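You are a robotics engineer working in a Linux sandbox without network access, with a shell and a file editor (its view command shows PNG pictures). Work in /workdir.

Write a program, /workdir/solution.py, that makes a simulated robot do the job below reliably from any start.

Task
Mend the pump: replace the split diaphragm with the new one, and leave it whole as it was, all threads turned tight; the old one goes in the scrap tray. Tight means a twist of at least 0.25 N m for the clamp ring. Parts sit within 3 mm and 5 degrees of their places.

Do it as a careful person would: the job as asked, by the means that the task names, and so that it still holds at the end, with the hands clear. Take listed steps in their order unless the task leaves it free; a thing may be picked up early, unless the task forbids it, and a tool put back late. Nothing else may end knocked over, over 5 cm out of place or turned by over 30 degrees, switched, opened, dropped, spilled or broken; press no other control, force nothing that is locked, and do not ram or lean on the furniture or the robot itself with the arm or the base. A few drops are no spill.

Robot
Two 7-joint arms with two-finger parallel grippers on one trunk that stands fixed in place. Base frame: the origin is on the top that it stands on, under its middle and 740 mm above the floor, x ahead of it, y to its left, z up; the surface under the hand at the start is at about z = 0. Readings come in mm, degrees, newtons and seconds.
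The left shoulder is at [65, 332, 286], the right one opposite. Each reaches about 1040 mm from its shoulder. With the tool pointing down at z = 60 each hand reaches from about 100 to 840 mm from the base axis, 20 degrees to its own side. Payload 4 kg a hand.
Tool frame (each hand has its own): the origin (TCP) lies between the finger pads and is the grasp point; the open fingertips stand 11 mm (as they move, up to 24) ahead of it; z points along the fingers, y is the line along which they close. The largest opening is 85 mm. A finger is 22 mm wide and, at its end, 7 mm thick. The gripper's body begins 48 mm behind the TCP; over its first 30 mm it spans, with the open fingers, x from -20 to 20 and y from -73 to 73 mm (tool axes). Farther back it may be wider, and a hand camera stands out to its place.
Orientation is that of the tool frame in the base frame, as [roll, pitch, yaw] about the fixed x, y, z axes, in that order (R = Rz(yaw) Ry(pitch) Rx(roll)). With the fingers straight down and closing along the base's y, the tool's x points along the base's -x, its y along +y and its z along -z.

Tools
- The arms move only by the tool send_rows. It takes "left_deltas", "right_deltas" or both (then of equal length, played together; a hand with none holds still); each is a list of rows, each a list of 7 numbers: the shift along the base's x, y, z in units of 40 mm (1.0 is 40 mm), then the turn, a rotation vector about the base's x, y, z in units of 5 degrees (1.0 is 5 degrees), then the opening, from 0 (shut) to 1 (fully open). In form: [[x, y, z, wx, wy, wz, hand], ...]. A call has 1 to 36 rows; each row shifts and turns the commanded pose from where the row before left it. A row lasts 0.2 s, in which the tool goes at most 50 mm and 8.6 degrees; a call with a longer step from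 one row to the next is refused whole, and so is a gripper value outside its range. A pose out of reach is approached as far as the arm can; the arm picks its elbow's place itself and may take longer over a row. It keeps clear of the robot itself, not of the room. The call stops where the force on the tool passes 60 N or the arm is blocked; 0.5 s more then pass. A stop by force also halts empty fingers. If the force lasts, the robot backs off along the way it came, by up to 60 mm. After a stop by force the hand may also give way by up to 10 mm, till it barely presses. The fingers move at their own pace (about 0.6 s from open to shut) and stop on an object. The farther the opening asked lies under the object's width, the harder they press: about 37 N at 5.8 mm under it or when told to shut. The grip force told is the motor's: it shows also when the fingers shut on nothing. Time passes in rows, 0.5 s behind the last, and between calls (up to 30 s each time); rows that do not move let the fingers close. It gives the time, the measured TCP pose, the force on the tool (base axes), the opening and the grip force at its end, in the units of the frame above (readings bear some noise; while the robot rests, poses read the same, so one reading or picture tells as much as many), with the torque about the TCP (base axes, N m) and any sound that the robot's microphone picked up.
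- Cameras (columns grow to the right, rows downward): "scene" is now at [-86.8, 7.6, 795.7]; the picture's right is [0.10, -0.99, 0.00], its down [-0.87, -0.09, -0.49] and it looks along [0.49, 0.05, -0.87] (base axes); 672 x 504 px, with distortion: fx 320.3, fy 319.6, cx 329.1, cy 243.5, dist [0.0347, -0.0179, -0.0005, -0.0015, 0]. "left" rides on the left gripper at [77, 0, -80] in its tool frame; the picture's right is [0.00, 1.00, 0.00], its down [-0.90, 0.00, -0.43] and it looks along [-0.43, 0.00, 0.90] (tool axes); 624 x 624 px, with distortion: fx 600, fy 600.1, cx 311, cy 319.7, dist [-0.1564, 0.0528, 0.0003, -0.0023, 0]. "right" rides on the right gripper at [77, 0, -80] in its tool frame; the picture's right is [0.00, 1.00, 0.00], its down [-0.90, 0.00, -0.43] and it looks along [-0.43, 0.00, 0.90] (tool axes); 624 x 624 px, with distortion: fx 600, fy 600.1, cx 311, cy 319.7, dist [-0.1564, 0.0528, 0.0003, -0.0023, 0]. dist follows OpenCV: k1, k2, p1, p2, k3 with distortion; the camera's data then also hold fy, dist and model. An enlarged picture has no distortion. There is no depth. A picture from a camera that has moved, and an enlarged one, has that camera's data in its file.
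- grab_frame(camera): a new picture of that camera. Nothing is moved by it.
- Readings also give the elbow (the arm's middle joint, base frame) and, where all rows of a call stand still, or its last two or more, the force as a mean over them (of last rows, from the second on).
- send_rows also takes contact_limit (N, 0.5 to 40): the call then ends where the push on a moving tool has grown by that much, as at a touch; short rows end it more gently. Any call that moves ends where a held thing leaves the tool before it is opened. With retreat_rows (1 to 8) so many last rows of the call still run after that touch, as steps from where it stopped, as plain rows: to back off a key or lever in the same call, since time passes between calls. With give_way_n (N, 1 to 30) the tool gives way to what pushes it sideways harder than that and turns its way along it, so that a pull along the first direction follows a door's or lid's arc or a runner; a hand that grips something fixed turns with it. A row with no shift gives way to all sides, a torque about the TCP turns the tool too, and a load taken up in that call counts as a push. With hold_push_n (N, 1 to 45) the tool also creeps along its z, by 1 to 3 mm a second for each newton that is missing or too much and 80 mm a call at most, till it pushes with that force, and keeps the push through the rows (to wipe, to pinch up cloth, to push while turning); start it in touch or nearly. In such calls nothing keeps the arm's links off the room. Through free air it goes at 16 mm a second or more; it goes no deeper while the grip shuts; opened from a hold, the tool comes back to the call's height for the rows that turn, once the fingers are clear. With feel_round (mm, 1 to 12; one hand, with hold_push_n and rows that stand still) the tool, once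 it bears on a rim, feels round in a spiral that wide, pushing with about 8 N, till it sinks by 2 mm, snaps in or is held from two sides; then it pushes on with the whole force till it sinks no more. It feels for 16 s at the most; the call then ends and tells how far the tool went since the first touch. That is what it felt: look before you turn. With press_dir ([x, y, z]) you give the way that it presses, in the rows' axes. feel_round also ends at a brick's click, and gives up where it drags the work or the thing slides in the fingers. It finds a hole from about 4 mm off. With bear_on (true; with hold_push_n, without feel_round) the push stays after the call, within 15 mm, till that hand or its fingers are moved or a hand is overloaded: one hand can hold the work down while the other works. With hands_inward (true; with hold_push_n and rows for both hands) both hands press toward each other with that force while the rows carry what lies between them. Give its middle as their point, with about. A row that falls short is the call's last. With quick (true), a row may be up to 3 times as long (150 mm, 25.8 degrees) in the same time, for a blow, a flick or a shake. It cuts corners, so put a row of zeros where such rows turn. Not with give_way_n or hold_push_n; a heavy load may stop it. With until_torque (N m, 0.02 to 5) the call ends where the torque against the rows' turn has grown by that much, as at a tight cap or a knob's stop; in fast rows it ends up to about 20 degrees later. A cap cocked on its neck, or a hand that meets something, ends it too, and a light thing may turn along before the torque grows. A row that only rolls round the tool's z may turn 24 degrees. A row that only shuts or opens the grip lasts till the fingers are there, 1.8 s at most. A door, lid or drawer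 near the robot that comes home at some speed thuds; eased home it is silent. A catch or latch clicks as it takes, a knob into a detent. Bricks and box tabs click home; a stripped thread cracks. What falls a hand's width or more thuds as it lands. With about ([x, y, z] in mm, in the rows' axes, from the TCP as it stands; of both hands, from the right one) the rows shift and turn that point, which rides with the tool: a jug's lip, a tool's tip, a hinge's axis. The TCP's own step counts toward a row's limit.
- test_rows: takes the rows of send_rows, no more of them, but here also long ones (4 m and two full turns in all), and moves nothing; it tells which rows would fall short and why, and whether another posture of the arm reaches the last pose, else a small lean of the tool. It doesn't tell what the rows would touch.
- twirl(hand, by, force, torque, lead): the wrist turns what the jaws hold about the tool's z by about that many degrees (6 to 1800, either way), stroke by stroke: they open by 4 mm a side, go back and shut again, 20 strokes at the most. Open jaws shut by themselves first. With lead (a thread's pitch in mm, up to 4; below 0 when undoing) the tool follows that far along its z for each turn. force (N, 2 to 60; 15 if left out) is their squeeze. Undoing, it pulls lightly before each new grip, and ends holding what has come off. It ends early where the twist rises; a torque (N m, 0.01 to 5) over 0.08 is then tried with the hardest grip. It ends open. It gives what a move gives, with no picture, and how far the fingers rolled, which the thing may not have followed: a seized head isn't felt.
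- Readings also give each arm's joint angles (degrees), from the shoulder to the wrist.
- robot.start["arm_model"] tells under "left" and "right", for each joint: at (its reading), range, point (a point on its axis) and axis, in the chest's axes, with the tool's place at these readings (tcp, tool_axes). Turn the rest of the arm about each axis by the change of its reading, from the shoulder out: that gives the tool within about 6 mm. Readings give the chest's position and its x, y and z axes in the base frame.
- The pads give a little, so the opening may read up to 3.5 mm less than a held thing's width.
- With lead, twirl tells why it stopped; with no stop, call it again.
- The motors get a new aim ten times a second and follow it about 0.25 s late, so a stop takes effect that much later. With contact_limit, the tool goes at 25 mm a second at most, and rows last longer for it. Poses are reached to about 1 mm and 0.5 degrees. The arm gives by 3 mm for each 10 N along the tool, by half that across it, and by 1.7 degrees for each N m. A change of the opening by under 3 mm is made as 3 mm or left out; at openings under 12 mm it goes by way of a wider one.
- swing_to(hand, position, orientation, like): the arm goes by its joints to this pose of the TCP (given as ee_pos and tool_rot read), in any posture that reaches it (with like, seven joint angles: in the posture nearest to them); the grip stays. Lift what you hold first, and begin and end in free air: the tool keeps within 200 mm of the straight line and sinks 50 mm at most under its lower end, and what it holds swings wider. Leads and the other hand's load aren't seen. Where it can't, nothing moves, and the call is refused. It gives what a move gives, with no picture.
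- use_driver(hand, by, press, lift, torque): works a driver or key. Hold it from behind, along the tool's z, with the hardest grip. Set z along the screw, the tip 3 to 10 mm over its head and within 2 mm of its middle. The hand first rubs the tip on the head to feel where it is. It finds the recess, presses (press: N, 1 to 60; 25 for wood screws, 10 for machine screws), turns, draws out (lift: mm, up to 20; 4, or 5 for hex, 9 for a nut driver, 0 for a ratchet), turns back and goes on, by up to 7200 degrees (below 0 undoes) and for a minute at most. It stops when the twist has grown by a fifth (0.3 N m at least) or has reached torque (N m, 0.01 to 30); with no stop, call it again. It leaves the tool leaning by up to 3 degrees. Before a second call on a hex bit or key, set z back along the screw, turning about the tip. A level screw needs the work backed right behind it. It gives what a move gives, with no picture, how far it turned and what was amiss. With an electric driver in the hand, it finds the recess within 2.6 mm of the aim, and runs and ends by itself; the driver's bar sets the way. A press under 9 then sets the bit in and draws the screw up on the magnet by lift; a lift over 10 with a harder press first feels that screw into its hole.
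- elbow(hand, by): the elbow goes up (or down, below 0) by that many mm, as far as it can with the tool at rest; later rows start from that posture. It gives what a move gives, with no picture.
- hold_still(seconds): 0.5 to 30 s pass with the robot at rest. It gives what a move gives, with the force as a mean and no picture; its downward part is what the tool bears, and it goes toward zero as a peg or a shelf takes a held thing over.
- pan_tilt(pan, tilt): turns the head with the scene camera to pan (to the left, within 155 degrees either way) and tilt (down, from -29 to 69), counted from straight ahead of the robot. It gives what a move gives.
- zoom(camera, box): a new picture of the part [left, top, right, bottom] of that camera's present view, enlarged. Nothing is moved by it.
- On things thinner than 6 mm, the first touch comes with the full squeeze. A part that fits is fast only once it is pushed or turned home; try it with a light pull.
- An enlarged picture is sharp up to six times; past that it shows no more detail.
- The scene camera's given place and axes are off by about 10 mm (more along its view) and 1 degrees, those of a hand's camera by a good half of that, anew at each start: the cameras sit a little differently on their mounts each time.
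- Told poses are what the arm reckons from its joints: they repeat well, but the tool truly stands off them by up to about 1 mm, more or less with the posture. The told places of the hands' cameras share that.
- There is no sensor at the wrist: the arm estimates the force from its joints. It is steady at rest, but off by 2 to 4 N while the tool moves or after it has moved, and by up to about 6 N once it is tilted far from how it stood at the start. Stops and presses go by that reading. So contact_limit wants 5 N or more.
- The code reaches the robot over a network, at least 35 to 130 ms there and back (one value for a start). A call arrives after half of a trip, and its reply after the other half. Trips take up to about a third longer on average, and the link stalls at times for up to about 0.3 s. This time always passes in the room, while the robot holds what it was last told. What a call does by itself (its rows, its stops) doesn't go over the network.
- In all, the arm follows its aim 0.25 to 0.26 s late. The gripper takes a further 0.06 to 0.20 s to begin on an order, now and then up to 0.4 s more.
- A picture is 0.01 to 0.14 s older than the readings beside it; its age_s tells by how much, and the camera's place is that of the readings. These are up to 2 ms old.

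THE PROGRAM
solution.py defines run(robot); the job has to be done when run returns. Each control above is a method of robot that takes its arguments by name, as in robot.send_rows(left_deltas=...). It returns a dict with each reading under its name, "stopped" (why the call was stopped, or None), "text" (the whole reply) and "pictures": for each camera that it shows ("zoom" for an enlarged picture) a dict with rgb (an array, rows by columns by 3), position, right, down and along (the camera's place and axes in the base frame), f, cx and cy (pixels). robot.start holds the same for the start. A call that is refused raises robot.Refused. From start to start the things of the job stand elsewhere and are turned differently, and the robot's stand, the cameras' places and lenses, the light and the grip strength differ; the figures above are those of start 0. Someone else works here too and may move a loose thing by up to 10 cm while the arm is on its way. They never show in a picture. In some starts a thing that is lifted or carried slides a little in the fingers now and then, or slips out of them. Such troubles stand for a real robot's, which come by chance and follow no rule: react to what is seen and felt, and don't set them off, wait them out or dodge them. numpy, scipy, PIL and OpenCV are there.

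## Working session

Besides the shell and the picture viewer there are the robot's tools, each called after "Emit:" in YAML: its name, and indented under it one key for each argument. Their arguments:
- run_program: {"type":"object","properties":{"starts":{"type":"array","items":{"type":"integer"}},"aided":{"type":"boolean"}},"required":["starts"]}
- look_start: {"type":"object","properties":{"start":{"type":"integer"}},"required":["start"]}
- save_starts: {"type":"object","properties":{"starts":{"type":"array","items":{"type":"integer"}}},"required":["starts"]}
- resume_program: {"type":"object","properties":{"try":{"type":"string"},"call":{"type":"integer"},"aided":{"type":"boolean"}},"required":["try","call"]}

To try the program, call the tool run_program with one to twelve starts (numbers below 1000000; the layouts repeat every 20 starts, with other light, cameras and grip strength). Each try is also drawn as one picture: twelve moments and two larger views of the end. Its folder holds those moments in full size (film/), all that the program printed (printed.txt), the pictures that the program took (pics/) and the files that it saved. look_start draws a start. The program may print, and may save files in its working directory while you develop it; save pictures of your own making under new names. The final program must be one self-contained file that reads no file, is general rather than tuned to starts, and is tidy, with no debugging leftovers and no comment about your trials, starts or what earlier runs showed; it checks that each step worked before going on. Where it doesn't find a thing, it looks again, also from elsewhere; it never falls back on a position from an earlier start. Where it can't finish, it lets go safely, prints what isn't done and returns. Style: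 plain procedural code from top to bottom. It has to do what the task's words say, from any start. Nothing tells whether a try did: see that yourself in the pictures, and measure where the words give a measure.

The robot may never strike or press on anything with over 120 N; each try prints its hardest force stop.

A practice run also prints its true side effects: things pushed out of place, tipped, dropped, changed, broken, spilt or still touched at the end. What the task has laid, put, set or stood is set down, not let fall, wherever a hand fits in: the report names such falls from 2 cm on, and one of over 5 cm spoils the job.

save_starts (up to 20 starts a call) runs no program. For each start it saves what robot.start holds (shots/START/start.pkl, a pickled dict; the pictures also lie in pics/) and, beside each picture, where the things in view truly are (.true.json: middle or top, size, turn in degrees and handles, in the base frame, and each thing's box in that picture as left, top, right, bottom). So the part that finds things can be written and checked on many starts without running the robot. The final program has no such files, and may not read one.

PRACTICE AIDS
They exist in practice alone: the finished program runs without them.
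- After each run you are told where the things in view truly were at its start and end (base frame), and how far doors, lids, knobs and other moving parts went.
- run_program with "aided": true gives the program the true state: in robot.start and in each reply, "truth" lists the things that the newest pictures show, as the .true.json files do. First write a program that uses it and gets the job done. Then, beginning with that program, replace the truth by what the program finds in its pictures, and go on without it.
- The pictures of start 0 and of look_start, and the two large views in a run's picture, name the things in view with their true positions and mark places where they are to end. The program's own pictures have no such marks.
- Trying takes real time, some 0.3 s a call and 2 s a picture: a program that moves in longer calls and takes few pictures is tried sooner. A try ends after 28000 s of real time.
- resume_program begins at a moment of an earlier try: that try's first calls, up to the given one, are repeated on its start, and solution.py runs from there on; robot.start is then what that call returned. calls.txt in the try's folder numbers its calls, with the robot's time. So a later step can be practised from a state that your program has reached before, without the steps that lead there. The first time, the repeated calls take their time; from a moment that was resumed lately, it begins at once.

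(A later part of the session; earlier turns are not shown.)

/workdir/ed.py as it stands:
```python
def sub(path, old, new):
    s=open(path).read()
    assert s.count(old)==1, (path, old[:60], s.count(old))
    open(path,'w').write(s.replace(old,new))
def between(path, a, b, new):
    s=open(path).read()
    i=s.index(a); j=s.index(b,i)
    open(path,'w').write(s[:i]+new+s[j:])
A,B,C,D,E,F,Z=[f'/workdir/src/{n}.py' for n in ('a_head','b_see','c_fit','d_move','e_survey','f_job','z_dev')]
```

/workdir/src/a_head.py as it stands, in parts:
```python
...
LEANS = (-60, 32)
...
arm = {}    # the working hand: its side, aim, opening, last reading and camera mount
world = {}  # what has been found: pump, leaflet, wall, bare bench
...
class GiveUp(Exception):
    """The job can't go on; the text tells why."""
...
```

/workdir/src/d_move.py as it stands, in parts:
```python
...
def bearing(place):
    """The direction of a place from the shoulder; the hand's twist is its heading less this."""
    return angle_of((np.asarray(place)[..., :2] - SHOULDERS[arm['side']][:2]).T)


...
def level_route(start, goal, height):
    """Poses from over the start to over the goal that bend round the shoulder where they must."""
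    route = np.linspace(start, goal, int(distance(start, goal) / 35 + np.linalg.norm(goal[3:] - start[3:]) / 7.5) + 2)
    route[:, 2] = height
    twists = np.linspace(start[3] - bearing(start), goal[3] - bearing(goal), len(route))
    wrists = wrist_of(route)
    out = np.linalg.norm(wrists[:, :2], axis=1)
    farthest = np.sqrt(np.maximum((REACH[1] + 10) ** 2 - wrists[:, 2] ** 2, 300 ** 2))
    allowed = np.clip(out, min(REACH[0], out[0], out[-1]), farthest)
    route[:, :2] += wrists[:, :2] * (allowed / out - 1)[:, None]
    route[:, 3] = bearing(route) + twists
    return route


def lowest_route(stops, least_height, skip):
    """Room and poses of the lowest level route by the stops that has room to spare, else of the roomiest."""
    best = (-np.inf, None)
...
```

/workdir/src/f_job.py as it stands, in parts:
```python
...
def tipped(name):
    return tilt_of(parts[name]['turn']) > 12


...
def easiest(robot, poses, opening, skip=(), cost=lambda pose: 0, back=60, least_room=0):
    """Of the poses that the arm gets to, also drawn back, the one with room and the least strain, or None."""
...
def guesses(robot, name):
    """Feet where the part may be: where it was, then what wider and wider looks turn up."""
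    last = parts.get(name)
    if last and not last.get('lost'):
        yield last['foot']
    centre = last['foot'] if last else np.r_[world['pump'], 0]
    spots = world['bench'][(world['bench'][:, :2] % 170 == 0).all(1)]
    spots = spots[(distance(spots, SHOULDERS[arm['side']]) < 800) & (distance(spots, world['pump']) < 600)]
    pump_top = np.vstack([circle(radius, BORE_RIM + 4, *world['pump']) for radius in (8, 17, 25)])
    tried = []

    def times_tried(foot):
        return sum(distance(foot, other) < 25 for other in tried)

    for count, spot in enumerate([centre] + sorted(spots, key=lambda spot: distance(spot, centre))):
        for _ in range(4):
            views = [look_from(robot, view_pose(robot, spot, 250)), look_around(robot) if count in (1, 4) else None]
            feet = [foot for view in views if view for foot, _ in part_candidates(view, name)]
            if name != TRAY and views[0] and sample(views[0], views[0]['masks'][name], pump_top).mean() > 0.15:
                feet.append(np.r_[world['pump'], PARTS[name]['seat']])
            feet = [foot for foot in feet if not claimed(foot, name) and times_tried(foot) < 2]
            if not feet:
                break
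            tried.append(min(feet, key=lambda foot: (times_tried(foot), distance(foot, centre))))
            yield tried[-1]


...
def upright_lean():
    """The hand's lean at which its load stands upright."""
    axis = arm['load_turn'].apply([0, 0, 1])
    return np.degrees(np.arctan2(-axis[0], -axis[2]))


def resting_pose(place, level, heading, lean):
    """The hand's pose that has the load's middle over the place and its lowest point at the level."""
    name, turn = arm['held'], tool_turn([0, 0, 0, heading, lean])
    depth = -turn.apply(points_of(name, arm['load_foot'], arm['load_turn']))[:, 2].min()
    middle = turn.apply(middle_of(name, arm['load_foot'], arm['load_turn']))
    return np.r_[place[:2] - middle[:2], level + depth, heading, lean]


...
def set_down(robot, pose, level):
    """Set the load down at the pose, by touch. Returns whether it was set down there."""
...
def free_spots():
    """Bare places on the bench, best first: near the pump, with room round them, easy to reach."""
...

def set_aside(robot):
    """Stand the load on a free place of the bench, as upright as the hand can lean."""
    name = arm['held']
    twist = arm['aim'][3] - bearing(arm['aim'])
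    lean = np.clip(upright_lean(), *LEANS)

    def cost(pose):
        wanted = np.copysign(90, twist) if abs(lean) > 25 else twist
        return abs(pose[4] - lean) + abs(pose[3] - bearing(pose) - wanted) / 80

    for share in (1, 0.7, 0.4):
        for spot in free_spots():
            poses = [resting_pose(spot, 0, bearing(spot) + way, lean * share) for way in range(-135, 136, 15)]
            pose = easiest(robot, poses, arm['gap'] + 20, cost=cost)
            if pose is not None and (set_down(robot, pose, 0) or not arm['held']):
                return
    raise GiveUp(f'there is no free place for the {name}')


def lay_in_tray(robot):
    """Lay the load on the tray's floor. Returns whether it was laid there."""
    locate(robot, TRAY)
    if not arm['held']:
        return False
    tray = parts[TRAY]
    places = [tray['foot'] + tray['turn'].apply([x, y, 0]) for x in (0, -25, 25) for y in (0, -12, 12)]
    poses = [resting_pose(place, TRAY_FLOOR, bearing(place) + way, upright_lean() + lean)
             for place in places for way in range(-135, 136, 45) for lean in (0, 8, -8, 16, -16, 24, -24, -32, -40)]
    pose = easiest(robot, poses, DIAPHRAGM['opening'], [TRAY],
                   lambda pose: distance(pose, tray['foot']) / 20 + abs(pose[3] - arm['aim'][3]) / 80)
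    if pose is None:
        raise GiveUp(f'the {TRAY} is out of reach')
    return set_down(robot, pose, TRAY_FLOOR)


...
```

```bash
cd /workdir && python3 - <<'EOF'
from ed import *
between(F, "def set_aside(robot):", "def lay_in_tray", '''def set_aside(robot):
    """Stand the load on a free place of the bench, as upright as the hand can lean.

    A tipped part is best laid across the arm's direction, where it can be taken from either end again.
    """
    name = arm['held']
    twist = arm['aim'][3] - bearing(arm['aim'])
    lean = np.clip(upright_lean(), *LEANS)
    plans = [(lean * share, range(-135, 136, 15)) for share in (1, 0.7, 0.4, 0)]
    if tipped(name):
        plans.insert(0, (lean, (-105, -90, -75, -60, 60, 75, 90, 105)))
    for lean, ways in plans:
        for spot in free_spots():
            poses = [resting_pose(spot, 0, bearing(spot) + way, lean) for way in ways]
            pose = easiest(robot, poses, arm['gap'] + 20, cost=lambda pose: abs(pose[3] - bearing(pose) - twist) / 80)
            if pose is not None and (set_down(robot, pose, 0) or not arm['held']):
                return
    raise GiveUp(f'there is no free place for the {name}')


''')
sub(D, '''                return route
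    return None
''', '''                return route
        if min(room for room, _ in options) > least_room:
            break
    return None
''')
sub(F, '''    spots = world['bench'][(world['bench'][:, :2] % 170 == 0).all(1)]
''', '''    spots = np.unique(np.round(world['bench'][world['margins'] > 30] / 170), axis=0) * 170
''')
EOF
sed -i "s/^_SEED = .*/_SEED = 0; _PDROP = 0; _KINDS = ['pump', 'pump', 'carry']/" src/z_dev.py && ./build.sh f_job.py z_dev.py
```

```text
1625 ../solution.py
```

Emit:
run_program:
  starts: [300,301,302,303,304,305,306,307,308,309,310,311]
  aided: true

```text
start 300: the program ran to its end; ended at 471 s after 280 calls; force stops 0; side effects: none; picture: runs/025_start300/film.png
truly, at the start (base frame, mm): new diaphragm middle [320.0, -156.0, 10.0], turned -177.0 degrees; pump head middle [320.0, 100.0, 123.0], turned -90.0 degrees; clamp ring middle [320.0, 100.0, 101.0], turned -90.0 degrees; scrap tray inside top [350.0, 370.0, 4.0], turned -90.0 degrees; pump leaflet middle [517.0, 11.0, 133.0], turned -106.0 degrees; scrap tray middle [350.0, 370.0, 13.0], turned -90.0 degrees
truly, at the end (base frame, mm): pump head middle [320.0, 100.0, 123.0], turned -90.0 degrees; clamp ring middle [320.0, 100.0, 101.0], turned 30.0 degrees; split diaphragm middle [350.0, 370.0, 14.0], turned -38.0 degrees; scrap tray inside top [350.0, 370.0, 4.0], turned -90.0 degrees; pump leaflet middle [517.0, 11.0, 133.0], turned -106.0 degrees; scrap tray middle [350.0, 370.0, 13.0], turned -90.0 degrees
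The pump is mended.
calls 280 pics 33 clock 470.7 real 443

start 301: the program ran to its end; ended at 451 s after 284 calls; force stops 0; side effects: none; picture: runs/025_start301/film.png
truly, at the start (base frame, mm): new diaphragm middle [537.0, -424.0, 10.0], turned 16.0 degrees; pump head middle [403.0, -233.0, 123.0], turned -45.0 degrees; clamp ring middle [403.0, -233.0, 101.0], turned -45.0 degrees; scrap tray inside top [233.0, -21.0, 4.0], turned -45.0 degrees; pump leaflet middle [500.0, -30.0, 133.0], turned -40.0 degrees; scrap tray middle [233.0, -21.0, 13.0], turned -45.0 degrees
truly, at the end (base frame, mm): pump head middle [403.0, -234.0, 123.0], turned -45.0 degrees; clamp ring middle [403.0, -233.0, 101.0], turned 70.0 degrees; split diaphragm middle [234.0, -21.0, 14.0], turned 2.0 degrees; scrap tray inside top [233.0, -21.0, 4.0], turned -45.0 degrees; pump leaflet middle [500.0, -30.0, 133.0], turned -40.0 degrees; scrap tray middle [233.0, -21.0, 13.0], turned -45.0 degrees
The pump is mended.
calls 284 pics 31 clock 451.3 real 444

start 302: the program ran to its end; ended at 457 s after 265 calls; force stops 0; side effects: none; picture: runs/025_start302/film.png
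truly, at the start (base frame, mm): new diaphragm middle [488.0, -369.0, 10.0], turned -27.0 degrees; pump head middle [332.0, -233.0, 123.0], turned -45.0 degrees; clamp ring middle [332.0, -233.0, 101.0], turned -45.0 degrees; scrap tray inside top [163.0, -21.0, 4.0], turned -45.0 degrees; pump leaflet middle [558.0, -123.0, 133.0], turned -43.0 degrees
truly, at the end (base frame, mm): pump head middle [332.0, -233.0, 123.0], turned -45.0 degrees; clamp ring middle [332.0, -233.0, 101.0], turned 75.0 degrees; split diaphragm middle [163.0, -21.0, 14.0], turned 13.0 degrees; scrap tray inside top [163.0, -21.0, 4.0], turned -45.0 degrees; pump leaflet middle [558.0, -123.0, 133.0], turned -43.0 degrees; scrap tray middle [163.0, -21.0, 13.0], turned -45.0 degrees
The pump is mended.
calls 265 pics 31 clock 457.3 real 432

start 303: the program ran to its end; ended at 469 s after 274 calls; force stops 0; side effects: none; picture: runs/025_start303/film.png
truly, at the start (base frame, mm): new diaphragm middle [142.0, -170.0, 10.0], turned 120.0 degrees; pump head middle [270.0, -150.0, 123.0], turned -90.0 degrees; clamp ring middle [270.0, -150.0, 101.0], turned -90.0 degrees; scrap tray inside top [300.0, 120.0, 4.0], turned -90.0 degrees; pump leaflet middle [500.0, -229.0, 133.0], turned -98.0 degrees; scrap tray middle [300.0, 120.0, 13.0], turned -90.0 degrees
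truly, at the end (base frame, mm): pump head middle [270.0, -150.0, 123.0], turned -90.0 degrees; clamp ring middle [270.0, -150.0, 101.0], turned 17.0 degrees; split diaphragm middle [301.0, 119.0, 14.0], turned -72.0 degrees; scrap tray inside top [300.0, 120.0, 4.0], turned -90.0 degrees; pump leaflet middle [500.0, -229.0, 133.0], turned -98.0 degrees; scrap tray middle [300.0, 120.0, 13.0], turned -90.0 degrees
The pump is mended.
calls 274 pics 31 clock 469.4 real 435

start 304: the program ran to its end; ended at 474 s after 319 calls; force stops 0; side effects: none; picture: runs/025_start304/film.png
truly, at the start (base frame, mm): new diaphragm middle [257.0, -627.0, 10.0], turned 109.0 degrees; pump head middle [220.0, -500.0, 123.0], turned -90.0 degrees; clamp ring middle [220.0, -500.0, 101.0], turned -90.0 degrees; scrap tray inside top [250.0, -230.0, 4.0], turned -90.0 degrees; pump leaflet middle [485.0, -568.0, 133.0], turned -93.0 degrees; scrap tray middle [250.0, -230.0, 13.0], turned -90.0 degrees
truly, at the end (base frame, mm): pump head middle [220.0, -500.0, 123.0], turned -89.0 degrees; clamp ring middle [220.0, -500.0, 101.0], turned 22.0 degrees; split diaphragm middle [249.0, -231.0, 14.0], turned -17.0 degrees; scrap tray inside top [250.0, -230.0, 4.0], turned -90.0 degrees; pump leaflet middle [485.0, -568.0, 133.0], turned -93.0 degrees; scrap tray middle [250.0, -230.0, 13.0], turned -90.0 degrees; fuse block middle [275.0, 338.0, 9.0], turned -90.0 degrees
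The pump is mended.
calls 319 pics 31 clock 474.1 real 465

start 305: the program ran to its end; ended at 455 s after 274 calls; force stops 0; side effects: none; picture: runs/025_start305/film.png
truly, at the start (base frame, mm): new diaphragm middle [389.0, -280.0, 10.0], turned -83.0 degrees; pump head middle [332.0, -163.0, 123.0], turned -45.0 degrees; clamp ring middle [332.0, -163.0, 101.0], turned -45.0 degrees; scrap tray inside top [163.0, 49.0, 4.0], turned -45.0 degrees; pump leaflet middle [595.0, -69.0, 133.0], turned -60.0 degrees
truly, at the end (base frame, mm): pump head middle [332.0, -163.0, 123.0], turned -45.0 degrees; clamp ring middle [332.0, -163.0, 101.0], turned 70.0 degrees; split diaphragm middle [164.0, 52.0, 14.0], turned 1.0 degrees; scrap tray inside top [163.0, 49.0, 4.0], turned -45.0 degrees; pump leaflet middle [595.0, -69.0, 133.0], turned -60.0 degrees; scrap tray middle [163.0, 49.0, 13.0], turned -45.0 degrees
The pump is mended.
calls 274 pics 31 clock 454.5 real 441

start 306: the program ran to its end; ended at 1218 s after 900 calls; force stops 4, the hardest at 69 N; side effects: none; picture: runs/025_start306/film.png
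truly, at the start (base frame, mm): new diaphragm middle [627.0, 426.0, 10.0], turned 64.0 degrees; pump head middle [481.0, 509.0, 123.0], turned 45.0 degrees; clamp ring middle [481.0, 509.0, 101.0], turned 45.0 degrees; scrap tray inside top [269.0, 339.0, 4.0], turned 45.0 degrees; pump leaflet middle [405.0, 689.0, 133.0], turned 48.0 degrees; scrap tray middle [269.0, 339.0, 13.0], turned 45.0 degrees
truly, at the end (base frame, mm): new diaphragm middle [627.0, 426.0, 10.0], turned 64.0 degrees; valve block middle [480.0, 510.0, 104.0], turned 44.0 degrees; pump head middle [420.0, 369.0, 23.0], turned 38.0 degrees; clamp ring middle [530.0, 370.0, 9.0], turned 140.0 degrees; scrap tray inside top [269.0, 339.0, 4.0], turned 45.0 degrees; pump leaflet middle [404.0, 689.0, 133.0], turned 48.0 degrees
Trying again: the valve block was not found.
Trying again: the valve block was not found.
Stopped: the valve block was not found. Not done: take off the valve block; lay the split diaphragm in the scrap tray; put in the new diaphragm; put in the valve block; put in the pump head; put in the clamp ring; tighten the clamp ring.
calls 900 pics 218 clock 1218.4 real 907

start 307: the program ran to its end; ended at 427 s after 266 calls; force stops 0; side effects: none; picture: runs/025_start307/film.png
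truly, at the start (base frame, mm): new diaphragm middle [398.0, -155.0, 10.0], turned -89.0 degrees; pump head middle [438.0, -269.0, 123.0], turned -45.0 degrees; clamp ring middle [438.0, -269.0, 101.0], turned -45.0 degrees; scrap tray inside top [269.0, -57.0, 4.0], turned -45.0 degrees; pump leaflet middle [619.0, -82.0, 133.0], turned -50.0 degrees; scrap tray middle [269.0, -57.0, 13.0], turned -45.0 degrees
truly, at the end (base frame, mm): pump head middle [439.0, -269.0, 123.0], turned -45.0 degrees; clamp ring middle [438.0, -269.0, 101.0], turned 61.0 degrees; split diaphragm middle [269.0, -57.0, 14.0], turned -6.0 degrees; scrap tray inside top [269.0, -57.0, 4.0], turned -45.0 degrees; pump leaflet middle [619.0, -82.0, 133.0], turned -50.0 degrees; scrap tray middle [269.0, -57.0, 13.0], turned -45.0 degrees
The pump is mended.
calls 266 pics 31 clock 426.9 real 410

start 308: the program ran to its end; ended at 444 s after 275 calls; force stops 0; side effects: none; picture: runs/025_start308/film.png
truly, at the start (base frame, mm): new diaphragm middle [408.0, -165.0, 10.0], turned -68.0 degrees; pump head middle [270.0, -150.0, 123.0], turned -90.0 degrees; clamp ring middle [270.0, -150.0, 101.0], turned -90.0 degrees; scrap tray inside top [300.0, 120.0, 4.0], turned -90.0 degrees; pump leaflet middle [568.0, -210.0, 133.0], turned -88.0 degrees; scrap tray middle [300.0, 120.0, 13.0], turned -90.0 degrees
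truly, at the end (base frame, mm): pump head middle [270.0, -150.0, 123.0], turned -90.0 degrees; clamp ring middle [270.0, -150.0, 101.0], turned 8.0 degrees; split diaphragm middle [300.0, 119.0, 14.0], turned -63.0 degrees; scrap tray inside top [300.0, 120.0, 4.0], turned -90.0 degrees; pump leaflet middle [568.0, -210.0, 133.0], turned -88.0 degrees; scrap tray middle [300.0, 120.0, 13.0], turned -90.0 degrees
The pump is mended.
calls 275 pics 32 clock 443.6 real 414

start 309: the program ran to its end; ended at 482 s after 294 calls; force stops 0; side effects: none; picture: runs/025_start309/film.png
truly, at the start (base frame, mm): new diaphragm middle [136.0, -181.0, 10.0], turned 61.0 degrees; pump head middle [270.0, -150.0, 123.0], turned -90.0 degrees; clamp ring middle [270.0, -150.0, 101.0], turned -90.0 degrees; scrap tray inside top [300.0, 120.0, 4.0], turned -90.0 degrees; pump leaflet middle [519.0, -46.0, 133.0], turned -79.0 degrees; scrap tray middle [300.0, 120.0, 13.0], turned -90.0 degrees
truly, at the end (base frame, mm): pump head middle [271.0, -150.0, 123.0], turned -90.0 degrees; clamp ring middle [270.0, -150.0, 101.0], turned 16.0 degrees; split diaphragm middle [300.0, 120.0, 14.0], turned -71.0 degrees; scrap tray inside top [300.0, 120.0, 4.0], turned -90.0 degrees; pump leaflet middle [519.0, -46.0, 133.0], turned -79.0 degrees; scrap tray middle [300.0, 120.0, 13.0], turned -90.0 degrees
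The pump is mended.
calls 294 pics 33 clock 481.8 real 452

start 310: the program ran to its end; ended at 465 s after 295 calls; force stops 0; side effects: none; picture: runs/025_start310/film.png
truly, at the start (base frame, mm): new diaphragm middle [240.0, -89.0, 10.0], turned 113.0 degrees; pump head middle [270.0, 50.0, 123.0], turned -90.0 degrees; clamp ring middle [270.0, 50.0, 101.0], turned -90.0 degrees; scrap tray inside top [300.0, 320.0, 4.0], turned -90.0 degrees; pump leaflet middle [498.0, 151.0, 133.0], turned -83.0 degrees; scrap tray middle [300.0, 320.0, 13.0], turned -90.0 degrees
truly, at the end (base frame, mm): pump head middle [270.0, 50.0, 123.0], turned -89.0 degrees; clamp ring middle [270.0, 50.0, 101.0], turned -8.0 degrees; split diaphragm middle [313.0, 320.0, 14.0], turned -78.0 degrees; scrap tray inside top [300.0, 320.0, 4.0], turned -90.0 degrees; pump leaflet middle [498.0, 151.0, 133.0], turned -83.0 degrees; scrap tray middle [300.0, 320.0, 13.0], turned -90.0 degrees
The pump is mended.
calls 295 pics 32 clock 465.2 real 444

start 311: the program ran to its end; ended at 494 s after 284 calls; force stops 0; side effects: none; picture: runs/025_start311/film.png
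truly, at the start (base frame, mm): new diaphragm middle [286.0, -243.0, 10.0], turned 57.0 degrees; pump head middle [220.0, -100.0, 123.0], turned -90.0 degrees; clamp ring middle [220.0, -100.0, 101.0], turned -90.0 degrees; scrap tray inside top [250.0, 170.0, 4.0], turned -90.0 degrees; pump leaflet middle [471.0, 3.0, 133.0], turned -77.0 degrees
truly, at the end (base frame, mm): pump head middle [220.0, -100.0, 123.0], turned -88.0 degrees; clamp ring middle [220.0, -100.0, 101.0], turned 24.0 degrees; split diaphragm middle [263.0, 169.0, 14.0], turned -54.0 degrees; scrap tray inside top [250.0, 170.0, 4.0], turned -90.0 degrees; pump leaflet middle [471.0, 3.0, 133.0], turned -77.0 degrees; scrap tray middle [250.0, 170.0, 13.0], turned -90.0 degrees
The pump is mended.
calls 284 pics 31 clock 493.5 real 449
```

```bash
cd /workdir; ls; ls runs | tail -30; cat src/a_head.py src/b_see.py src/c_fit.py
```

```text
__pycache__
build.sh
cal0.py
col0.py
dims.py
ed.py
exp.py
exp_head.py
fk.py
leaf0.py
lib.py
logmont.py
mont.py
pics
rep.sh
rep2.sh
runs
shots
solution.py
solution_dev_backup.py
src
src_v1
src_v2
start0
t10.py
t11.py
t12.py
t13.py
t14.py
t2.py
t3.py
t4.py
t5.py
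t6.py
t7.py
t8.py
t9.py
t_fit.py
t_survey.py
truth.py
v
viz.py
023_start214
023_start215
023_start216
023_start217
023_start218
023_start219
023_start220
023_start226
024_start211
024_start213
024_start214
024_start219
024_start231
024_start232
024_start234
024_start239
024_start243
024_start249
025_start300
025_start301
025_start302
025_start303
025_start304
025_start305
025_start306
025_start307
025_start308
025_start309
025_start310
025_start311
"""Mend the pump: take it apart, swap the diaphragm, and put it together again.

One arm does the job and the other is drawn out of its way. Lengths are in mm and angles
in degrees, in the base frame. A pose of the hand is [x, y, z, heading, lean]: the heading
is the side that its camera is on, and the lean tips the wrist toward that side. A part is
told by its foot (the middle of its underside) and its turn.
"""
import cv2
import numpy as np
from scipy import ndimage
from scipy.optimize import least_squares
from scipy.spatial.transform import Rotation

RING, HEAD, BLOCK, TRAY = 'clamp ring', 'pump head', 'valve block', 'scrap tray'
OLD, NEW = 'split diaphragm', 'new diaphragm'
SELF = "the robot's own body"

# pieces: convex solids, each spanned by level circles (radius, height, x, y); bore: circles
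# that one sees through; marks: dark spots on top; period: the turn after which it looks the same.
# width: between the pads; opening: to pass the fingers round it; hold: the TCP above the foot.
# rim: where along its axis a tipped part is pinched.
# seat, entry: the foot's height when it is home in the pump, and when it begins to go in.
DIAPHRAGM = dict(pieces=[[(20.3, 0), (20.3, 3)], [(6, 0), (6, 20)]], bore=[], marks=[], period=0,
                 radius=20.5, height=20, width=12, opening=19, hold=32, rim=1.5, seat=88, entry=100)
PARTS = {
    RING: dict(pieces=[[(29, 0), (29, 17), (28.6, 18)]], bore=[(21.8, 18), (21.8, 13), (25.4, 0)], marks=[], period=0,
               radius=29, height=18, width=58, opening=74, hold=22, rim=9, seat=98.6, entry=146),
    HEAD: dict(pieces=[[(24, 0), (24, 4.7)], [(21.1, 0), (21.1, 23.5), (20, 25.2)]]
               + [[(4.8, 20, x), (4.8, 43, x), (4.3, 46, x)] for x in (-10.5, 10.5)],
               bore=[], marks=[(10.5, 0, 46), (-10.5, 0, 46)], period=180,
               radius=24, height=46, width=42, opening=62, hold=29, rim=7, seat=100, entry=115),
    BLOCK: dict(pieces=[[(20.5, 0), (20.5, 8)], [(17.5, 0), (17.5, 21), (16.5, 23)]], bore=[],
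                marks=[(10.5 * np.cos(a), 10.5 * np.sin(a), 23) for a in np.radians(range(0, 360, 72))], period=72,
                radius=20.5, height=23, width=35, opening=55, hold=33.5, rim=8, seat=92, entry=108),
    OLD: DIAPHRAGM,
    NEW: DIAPHRAGM,
    TRAY: dict(pieces=[[(radius, height, x, y) for radius, height in ((7, 0), (10, 23), (9, 26))
                        for x in (-55, 55) for y in (-40, 40)]],
               bore=[], marks=[], period=180, radius=78, height=26),
}
TRAY_FLOOR = 4
BORE_RADIUS, BORE_RIM = 21.5, 100
BOLTS = np.array([(x, y, 10) for x in (-54, 54) for y in (-39, 39)], float)
THREAD_PITCH = 2
RING_TIGHT_FOOT, HEAD_TOP = 92, 146
TIGHT_TORQUE = 0.25
LEAFLET_HALF_WIDTH, LEAFLET_DEPTH, LEAFLET_TOP, LEAFLET_LEAN = 210, 193, 265, np.radians(30)

SHOULDERS = {'left': np.array([65, 332, 286]), 'right': np.array([65, -332, 286])}
UPPER_ARM, FOREARM, WRIST_LENGTH = 420.8, 314.3, 309.5
REACH = (255, 705)
MOST_TWIST = 145
LEANS = (-60, 32)
STROKE = 120
TRIES = 8

arm = {}    # the working hand: its side, aim, opening, last reading and camera mount
world = {}  # what has been found: pump, leaflet, wall, bare bench
parts = {}  # each part's foot and turn where it was last seen


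class GiveUp(Exception):
    """The job can't go on; the text tells why."""


# ---------------------------------------------------------------- geometry

def unit(angle):
    return np.array([np.cos(np.radians(angle)), np.sin(np.radians(angle))])


def angle_of(vector):
    return np.degrees(np.arctan2(vector[1], vector[0]))


def wrap(angle, period=360):
    return (angle + period / 2) % period - period / 2


def about_z(angle):
    return Rotation.from_euler('z', angle, degrees=True)


def circle(radius, height, x=0, y=0):
    return np.column_stack([unit(np.arange(0, 360, 7.5)).T * radius + [x, y], np.full(48, height)])


def distance(a, b):
    return np.linalg.norm(np.asarray(a)[..., :2] - np.asarray(b)[..., :2], axis=-1)


# ---------------------------------------------------------------- pictures

def make_view(picture):
    """A picture's camera model and its colour masks, judged against the bench's wood."""
    left, _, right = np.linalg.svd(np.array([picture['right'], picture['down'], picture['along']]).T)
    lens = np.array([[picture['f'], 0, picture['cx']], [0, picture['fy'], picture['cy']], [0, 0, 1]])
    log = np.log(cv2.GaussianBlur(picture['rgb'].astype(np.float32), (0, 0), 0.8) + 4)
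    u, v, light = log[..., 0] - log[..., 1], log[..., 1] - log[..., 2], log[..., 1]
    glaring = log[..., 0] > np.log(250)
    woody = (u > 0.03) & (u < 0.5) & (v > 0.24) & (v < 0.85) & (light > 3.5)
    if (woody & ~glaring).any():
        u, v = (channel - np.median(channel[woody & ~glaring]) for channel in (u, v))
        light = light - np.median(light[woody])
    u[glaring] = np.maximum(u[glaring], 0)
    neutral = (v < -0.17) & (v > -0.5) & (abs(u + 0.16) < 0.2)
    masks = {
        'wood': (abs(u) < 0.14) & (v > -0.15) & (v < 0.25) & (light > -0.9),
        'green': (u < -0.45) & (v > -0.25),
        TRAY: (abs(u) < 0.3) & (v > np.where(light > 0.15, 0.25, 0.55)),
        RING: (u > 0.5) & (v < 0.3),
        HEAD: (u < -0.23) & (v < -0.5),
        NEW: (u > np.where(glaring, 0.1, 0.28)) & (v > 0.36),
        BLOCK: neutral & (light > -0.6),
        OLD: neutral & (light < 0.4) & (light > -0.95),
    }
    return dict(centre=np.array(picture['position'], float), axes=left @ right, lens=lens,
                dist=np.array(picture['dist'], float), light=light, masks=masks)


def mounted(view, mount):
    """The view with its camera shifted and turned, in its own axes, by the mount's error."""
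    return dict(view, centre=view['centre'] + view['axes'] @ mount[:3],
                axes=view['axes'] @ Rotation.from_rotvec(mount[3:], degrees=True).as_matrix())


def project(view, points):
    """Pixels of points; those behind the camera or far aside land outside the picture."""
    seen = (points - view['centre']) @ view['axes']
    x, y = np.moveaxis(np.clip(seen[..., :2] / np.maximum(seen[..., 2:], 1e-6), -1.4, 1.4), -1, 0)
    k1, k2, p1, p2, k3 = view['dist']
    r = x * x + y * y
    bent = np.stack([x * k + 2 * p1 * x * y + p2 * (r + 2 * x * x), y * k + p1 * (r + 2 * y * y) + 2 * p2 * x * y], -1)
    return bent * view['lens'][[0, 1], [0, 1]] + view['lens'][:2, 2]


def undistort(view, pixels):
    return cv2.undistortPoints(np.array(pixels, float).reshape(-1, 1, 2), view['lens'], view['dist']).reshape(-1, 2)


def on_level(view, pixels, height):
    """Where the rays through these pixels meet the level at that height."""
    flat = undistort(view, pixels)
    rays = np.column_stack([flat, np.ones(len(flat))]) @ view['axes'].T
    return view['centre'] + rays * (height - view['centre'][2]) / np.minimum(rays[:, 2:], -0.05)


def sample(view, mask, points):
    """The mask's value at each point; false outside the picture."""
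    column, row = np.moveaxis(np.rint(project(view, points)).astype(int), -1, 0)
    rows, columns = mask.shape
    inside = (column >= 0) & (column < columns) & (row >= 0) & (row < rows)
    return mask[np.clip(row, 0, rows - 1), np.clip(column, 0, columns - 1)] & inside


def blobs(mask, least):
    """The pixels (column, row) of each patch of the mask with at least so many, largest first."""
    count, labels, stats, _ = cv2.connectedComponentsWithStats(mask.astype(np.uint8))
    order = sorted((k for k in range(1, count) if stats[k, 4] >= least), key=lambda k: -stats[k, 4])
    return [np.argwhere(labels == k)[:, ::-1] for k in order[:40]]


def footprint(view, pixels, height):
    """Middle, sides (longer first) and the long side's direction of a patch laid on a level."""
    hull = cv2.convexHull(pixels.astype(np.int32)).reshape(-1, 2)
    middle, sides, angle = cv2.minAreaRect(on_level(view, hull, height)[:, :2].astype(np.float32))
    return np.array(middle), np.sort(sides)[::-1], angle + (90 if sides[1] > sides[0] else 0)


# ---------------------------------------------------------------- finding the pump and what stands round it

def pump_candidates(views):
    """Places, best first, with a blue head over a red ring over a green plate on bare wood."""
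    found = []
    for view in views:
        for pixels in blobs(view['masks'][HEAD], 20):
            place, sides, _ = footprint(view, pixels, 125)
            if not 25 < sides[0] < 95 or np.linalg.norm(place) > 1100:
                continue
            near_side = unit(angle_of(view['centre'][:2] - place) + np.arange(-80, 81, 10)).T
            score = 1
            for colour, radius, height in ((RING, 28, 104), ('green', 42, 8), ('wood', 105, 0)):
                points = np.column_stack([place + near_side * radius, np.full(len(near_side), height)])
                score *= sample(view, view['masks'][colour], points).mean()
            if score > 0.03:
                found.append((score, place))
    return [place for _, place in sorted(found, key=lambda entry: -entry[0])]


def leaflet_points(leaflet, across, up):
    """Points on the face of leaflets [x, y, yaw], told by the middle of their front edge."""
    along = np.moveaxis(unit(leaflet[..., 2:]), 0, -1)
    back = along[..., ::-1] * [-1, 1]
    flat = leaflet[..., None, :2] + along * across[:, None] + back * (up * np.sin(LEAFLET_LEAN))[:, None]
    height = np.broadcast_to(np.maximum(up, 0) * np.cos(LEAFLET_LEAN), flat.shape[:-1])
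    return np.concatenate([flat, height[..., None]], -1)


def leaflet_score(views, leaflets):
    """How well leaflets fit: a green panel with a printed head, paper elsewhere, wood before it."""
    patterns = (('green', [(t, h) for t in (62, 80, 168, 186) for h in (20, 50, 80, 110)]),
                (HEAD, [(t, h) for t in (116, 132) for h in (57, 73)]),
                (BLOCK, [(t, h) for t in (-200, -95, 40) for h in (8, 50, 100, 140, 200, 250)]
                 + [(t, 125) for t in (70, 100, 190)]),
                ('wood', [(t, -20) for t in range(-200, 201, 40)]))
    score = 1
    for colour, pattern in patterns:
        points = leaflet_points(leaflets, *np.array(pattern, float).T)
        hits = np.array([sample(view, view['masks'][colour], points).mean(-1) for view in views])
        score = score * (0.05 + hits)
    return score.sum(0), score.max(0)


def find_leaflet(views):
    """The standing leaflet as [x, y, yaw], or None. Its prints look like the parts."""
    guesses = []
    yaws = np.arange(0, 360, 6)
    for view in views:
        for pixels in blobs(view['masks'][HEAD], 8)[:10]:
            print_place = on_level(view, pixels.mean(0), 65 * np.cos(LEAFLET_LEAN))[0, :2]
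            edge = print_place - 124 * unit(yaws).T - 65 * np.sin(LEAFLET_LEAN) * unit(yaws + 90).T
            guesses.append(np.column_stack([edge, yaws]))
    if not guesses:
        return None
    guesses = np.vstack(guesses)
    steps = np.stack(np.meshgrid(*[np.arange(-3, 4)] * 3), -1).reshape(-1, 3)
    for step in ([6, 6, 2], [2, 2, 0.7]):
        guesses = guesses[leaflet_score(views, guesses)[0].argmax()] + steps * step
    total, best = leaflet_score(views, guesses)
    return guesses[total.argmax()] if best[total.argmax()] > 0.15 else None


def without_leaflet(view, colour):
    """The mask of that colour with the leaflet's face blanked out."""
    mask = view['masks'][colour].astype(np.uint8)
    if world.get('leaflet') is not None:
        across, up = np.meshgrid(np.arange(-215, 216, 10.0), np.arange(0, 311, 10.0))
        points = leaflet_points(world['leaflet'], across.ravel(), up.ravel())
        pixels = project(view, points)[(points - view['centre']) @ view['axes'][:, 2] > 20]
        pixels = pixels[(abs(pixels - view['lens'][:2, 2]) < 450).all(1)]
        if len(pixels) > 2:
            cv2.fillConvexPoly(mask, cv2.convexHull(pixels.astype(np.int32)), 0)
    return mask > 0


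def part_candidates(view, name):
    """Foot and spin, on the bench, of each patch that has about the part's colour and size."""
    size = 2 * PARTS[name]['radius']
    found = []
    for pixels in blobs(without_leaflet(view, name), 25):
        place, sides, angle = footprint(view, pixels, PARTS[name]['height'] / 2)
        solid = len(pixels) > 0.3 * cv2.contourArea(cv2.convexHull(pixels.astype(np.int32)))
        cut_off = pixels.min() == 0 or (pixels.max(0) + 1 == view['light'].shape[::-1]).any()
        if name in (BLOCK, OLD) and (cut_off or np.linalg.norm(place) < 110):
            continue  # the robot is grey, too
        if not (solid and 0.55 * size < sides[0] < 2.2 * size and sides[1] > 0.25 * size):
            continue
        around = circle(sides[0] * 0.6 + 8, 0, *place)
        ground = sum(sample(view, view['masks'][colour], around).mean() for colour in ('wood', TRAY, 'green'))
        if ground > 0.3 and distance(place, world['pump']) < 700:
            found.append((np.r_[place, 0], angle))
    return found


# ---------------------------------------------------------------- measuring a part

def solids(name):
    """The part's convex pieces, each as the points of its circles."""
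    return [np.vstack([circle(*rim) for rim in piece]) for piece in PARTS[name]['pieces']]


def points_of(name, foot, turn):
    return turn.apply(np.vstack(solids(name))) + foot


def middle_of(name, foot, turn):
    return foot + turn.apply([0, 0, PARTS[name]['height'] / 2])


def tilt_of(turn):
    return np.degrees(np.arccos(np.clip(turn.as_matrix()[2, 2], -1, 1)))


def spin_of(turn):
    return angle_of(turn.apply([1, 0, 0]))


def on_pump(name):
    return distance(parts[name]['foot'], world['pump']) < 45 and parts[name]['foot'][2] > 50


def flatten(view, points):
    seen = (points - view['centre']) @ view['axes']
    return seen[:, :2] / seen[:, 2:]


def dark_spots(view, near, scale):
    """Pixels at the middles of the round dark spots, 4 to 8 mm across, within a region."""
    size = int(11 * scale) | 1
    depth = cv2.morphologyEx(view['light'], cv2.MORPH_BLACKHAT, cv2.getStructuringElement(cv2.MORPH_ELLIPSE, (size, size)))
    found = []
    for pixels in blobs((depth > 0.7) & near, 6 * scale ** 2):
        narrow, wide = 4 * np.sqrt(np.linalg.eigvalsh(np.cov(pixels.T))) / scale
        if narrow > 2.8 and wide < 10 and len(pixels) > 0.72 * narrow * wide * scale ** 2:
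            found.append(pixels.mean(0))
    return np.reshape(found, (-1, 2))


def evidence(view, name, middle, collar=None):
    """The outline and the marks of the part that shows about there, as undistorted image points.

    collar is the height of the pump's rim, if the part stands in it and is partly hidden by it.
    """
    shape = PARTS[name]
    away = np.linalg.norm(middle - view['centre'])
    scale = view['lens'][0, 0] / away
    column, row = project(view, middle)
    rows, columns = np.indices(view['light'].shape)
    radii = np.hypot(columns - column, rows - row) / (shape['radius'] * scale)
    patch = np.zeros(radii.shape, bool)
    for pixels in blobs(ndimage.binary_opening(view['masks'][name] & (radii < 2.3), iterations=2), 25 * scale ** 2):
        if np.median(radii[pixels[:, 1], pixels[:, 0]]) < 1.5:
            patch[pixels[:, 1], pixels[:, 0]] = True
    patch |= ndimage.binary_closing(patch, iterations=3)
    holes = ndimage.binary_fill_holes(patch | view['fingers']) & ~patch & ~view['fingers']
    patch |= holes & ~ndimage.binary_opening(holes, iterations=6) if shape['bore'] else holes
    shown = ~ndimage.binary_dilation(view['fingers'], iterations=3, border_value=1) & (radii < 2.2)
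    if name == RING:
        shown &= ~ndimage.binary_dilation(view['masks'][HEAD], iterations=8)
    edges = np.vstack([np.argwhere((patch[:, 1:] != patch[:, :-1]) & shown[:, 1:])[:, ::-1] + [0.5, 0],
                       np.argwhere((patch[1:] != patch[:-1]) & shown[1:])[:, ::-1] + [0, 0.5]])
    if len(edges) and name != RING and collar is not None:
        edges = edges[abs(distance(on_level(view, edges, collar), world['pump']) - BORE_RADIUS) > 1.8]
    if len(edges) < 60:
        return None
    marks = dark_spots(view, (radii < 1.6) & ~view['fingers'], scale) if shape['marks'] else np.zeros((0, 2))
    return dict(view=view, away=away, outline=undistort(view, edges[np.linspace(0, len(edges) - 1, 160).astype(int)]),
                marks=undistort(view, marks) if len(marks) else marks, mark_pixels=marks)


def outline_gaps(seen, name, foot, turn):
    """How far each point of the outline lies outside the part's silhouette, were it there."""
    ways = circle(1, 0)[:, :2].T
    extents = seen['outline'] @ ways
    matrix = seen.get('squash', np.eye(3)) @ turn.as_matrix()

    def outside(points):
        return (extents - (flatten(seen['view'], points @ matrix.T + foot) @ ways).max(0)).max(1)

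    gaps = np.min([outside(points) for points in solids(name)], 0)
    if PARTS[name]['bore']:
        gaps = np.maximum(gaps, -np.max([outside(circle(*rim)) for rim in PARTS[name]['bore']], 0))
    return gaps * seen['away']


def mark_gaps(seen, name, foot, turn):
    """The offset of each spot that was seen from the nearest of the part's marks."""
    if not len(seen['marks']):
        return np.zeros((0, 2))
    offsets = seen['marks'][:, None] - flatten(seen['view'], turn.apply(PARTS[name]['marks']) + foot)
    nearest = np.linalg.norm(offsets, axis=2).argmin(1)
    return offsets[np.arange(len(offsets)), nearest] * seen['away']


def softened(gaps, scale):
    """Gaps whose squares grow only slowly beyond the scale, so that stray points count little."""
    return np.sign(gaps) * np.sqrt(np.log1p((gaps / scale) ** 2)) * scale


def fit_part(name, sights, foot, turn, firmness):
    """The part's foot and turn near the guess, with the shares of its outline and marks that fit.

    firmness holds the height and the tilt to the guess.
    """
    hold = np.array([0.01, 0.01, firmness, firmness / 3, firmness / 3, 0.01])

    def placed(change):
        return foot + change[:3], Rotation.from_rotvec(change[3:], degrees=True) * turn

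    def misfit(change, scale):
        pose = placed(change)
        return np.concatenate([change * hold] + [softened(outline_gaps(seen, name, *pose), scale) for seen in sights]
                              + [4 * softened(mark_gaps(seen, name, *pose).ravel(), scale) for seen in sights])

    change = np.zeros(6)
    for scale in (4, 1, 0.3):
        change = least_squares(misfit, change, args=(scale,), ftol=1e-4, max_nfev=25).x
    pose = placed(change)
    outline = np.mean([abs(outline_gaps(seen, name, *pose)) < 0.6 + PARTS[name]['radius'] / 60 for seen in sights])
    marks = np.mean([(np.linalg.norm(mark_gaps(seen, name, *pose), axis=1) < 1.2).sum() for seen in sights])
    return dict(foot=pose[0], turn=pose[1], outline=outline, marks=marks / max(1, len(PARTS[name]['marks'])))


def goodness(found):
    return found['outline'] + found['marks'] / 2


def fit_upright(name, view, foot, spin):
    """The fit of the part standing at that height, with the spin nearest to the given one, or None."""
    period = PARTS[name]['period']
    collar = None
    if foot[2] > 50:
        collar = parts[RING]['foot'][2] + PARTS[RING]['height'] if on_pump(RING) else BORE_RIM
    seen = evidence(view, name, foot + [0, 0, PARTS[name]['height'] / 2], collar)
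    if not seen:
        return None
    shares = (0, -1 / 3, 1 / 3) if period else (0,)
    best = max((fit_part(name, [seen], foot, about_z(spin + share * period), 30) for share in shares), key=goodness)
    best['turn'] = about_z(spin + (wrap(spin_of(best['turn']) - spin, period) if period else 0))
    return best


def crossing(sights):
    """The point nearest to the rays through the middles of the outlines."""
    across, targets = [], []
    for seen in sights:
        ray = seen['view']['axes'] @ np.r_[(seen['outline'].min(0) + seen['outline'].max(0)) / 2, 1]
        across.append(np.eye(3) - np.outer(ray, ray) / (ray @ ray))
        targets.append(across[-1] @ seen['view']['centre'])
    return np.linalg.lstsq(np.vstack(across), np.concatenate(targets), rcond=None)[0]


def fit_any_way(name, views, middle):
    """The fit of the part, however it lies, to views from several sides, or None."""
    for _ in range(2):
        sights = [seen for seen in (evidence(view, name, middle) for view in views) if seen]
        if len(sights) < 2:
            return None
        middle = crossing(sights)

    def placed(turn):
        return middle - turn.apply([0, 0, PARTS[name]['height'] / 2]), turn

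    def misfit(turn):
        return sum(np.sum(softened(outline_gaps(seen, name, *placed(turn)), 2) ** 2) for seen in sights)

    spins = range(0, PARTS[name]['period'] or 1, 36)
    fits = []
    for tilt in (0, 45, 90, 110, 140, 180):
        turns = Rotation.from_euler('ZYZ', [(way, tilt, spin) for way in range(0, 360, 20) for spin in spins], degrees=True)
        fits.append(fit_part(name, sights, *placed(min(turns, key=misfit)), 0.01))
    highest_support = 150 if distance(middle, world['pump']) < 45 else 35
    fits = [fit for fit in fits if -5 < points_of(name, fit['foot'], fit['turn'])[:, 2].min() < highest_support]
    return max(fits, key=lambda fit: goodness(fit) - 0.05 * (10 < tilt_of(fit['turn']) < 85), default=None)
```

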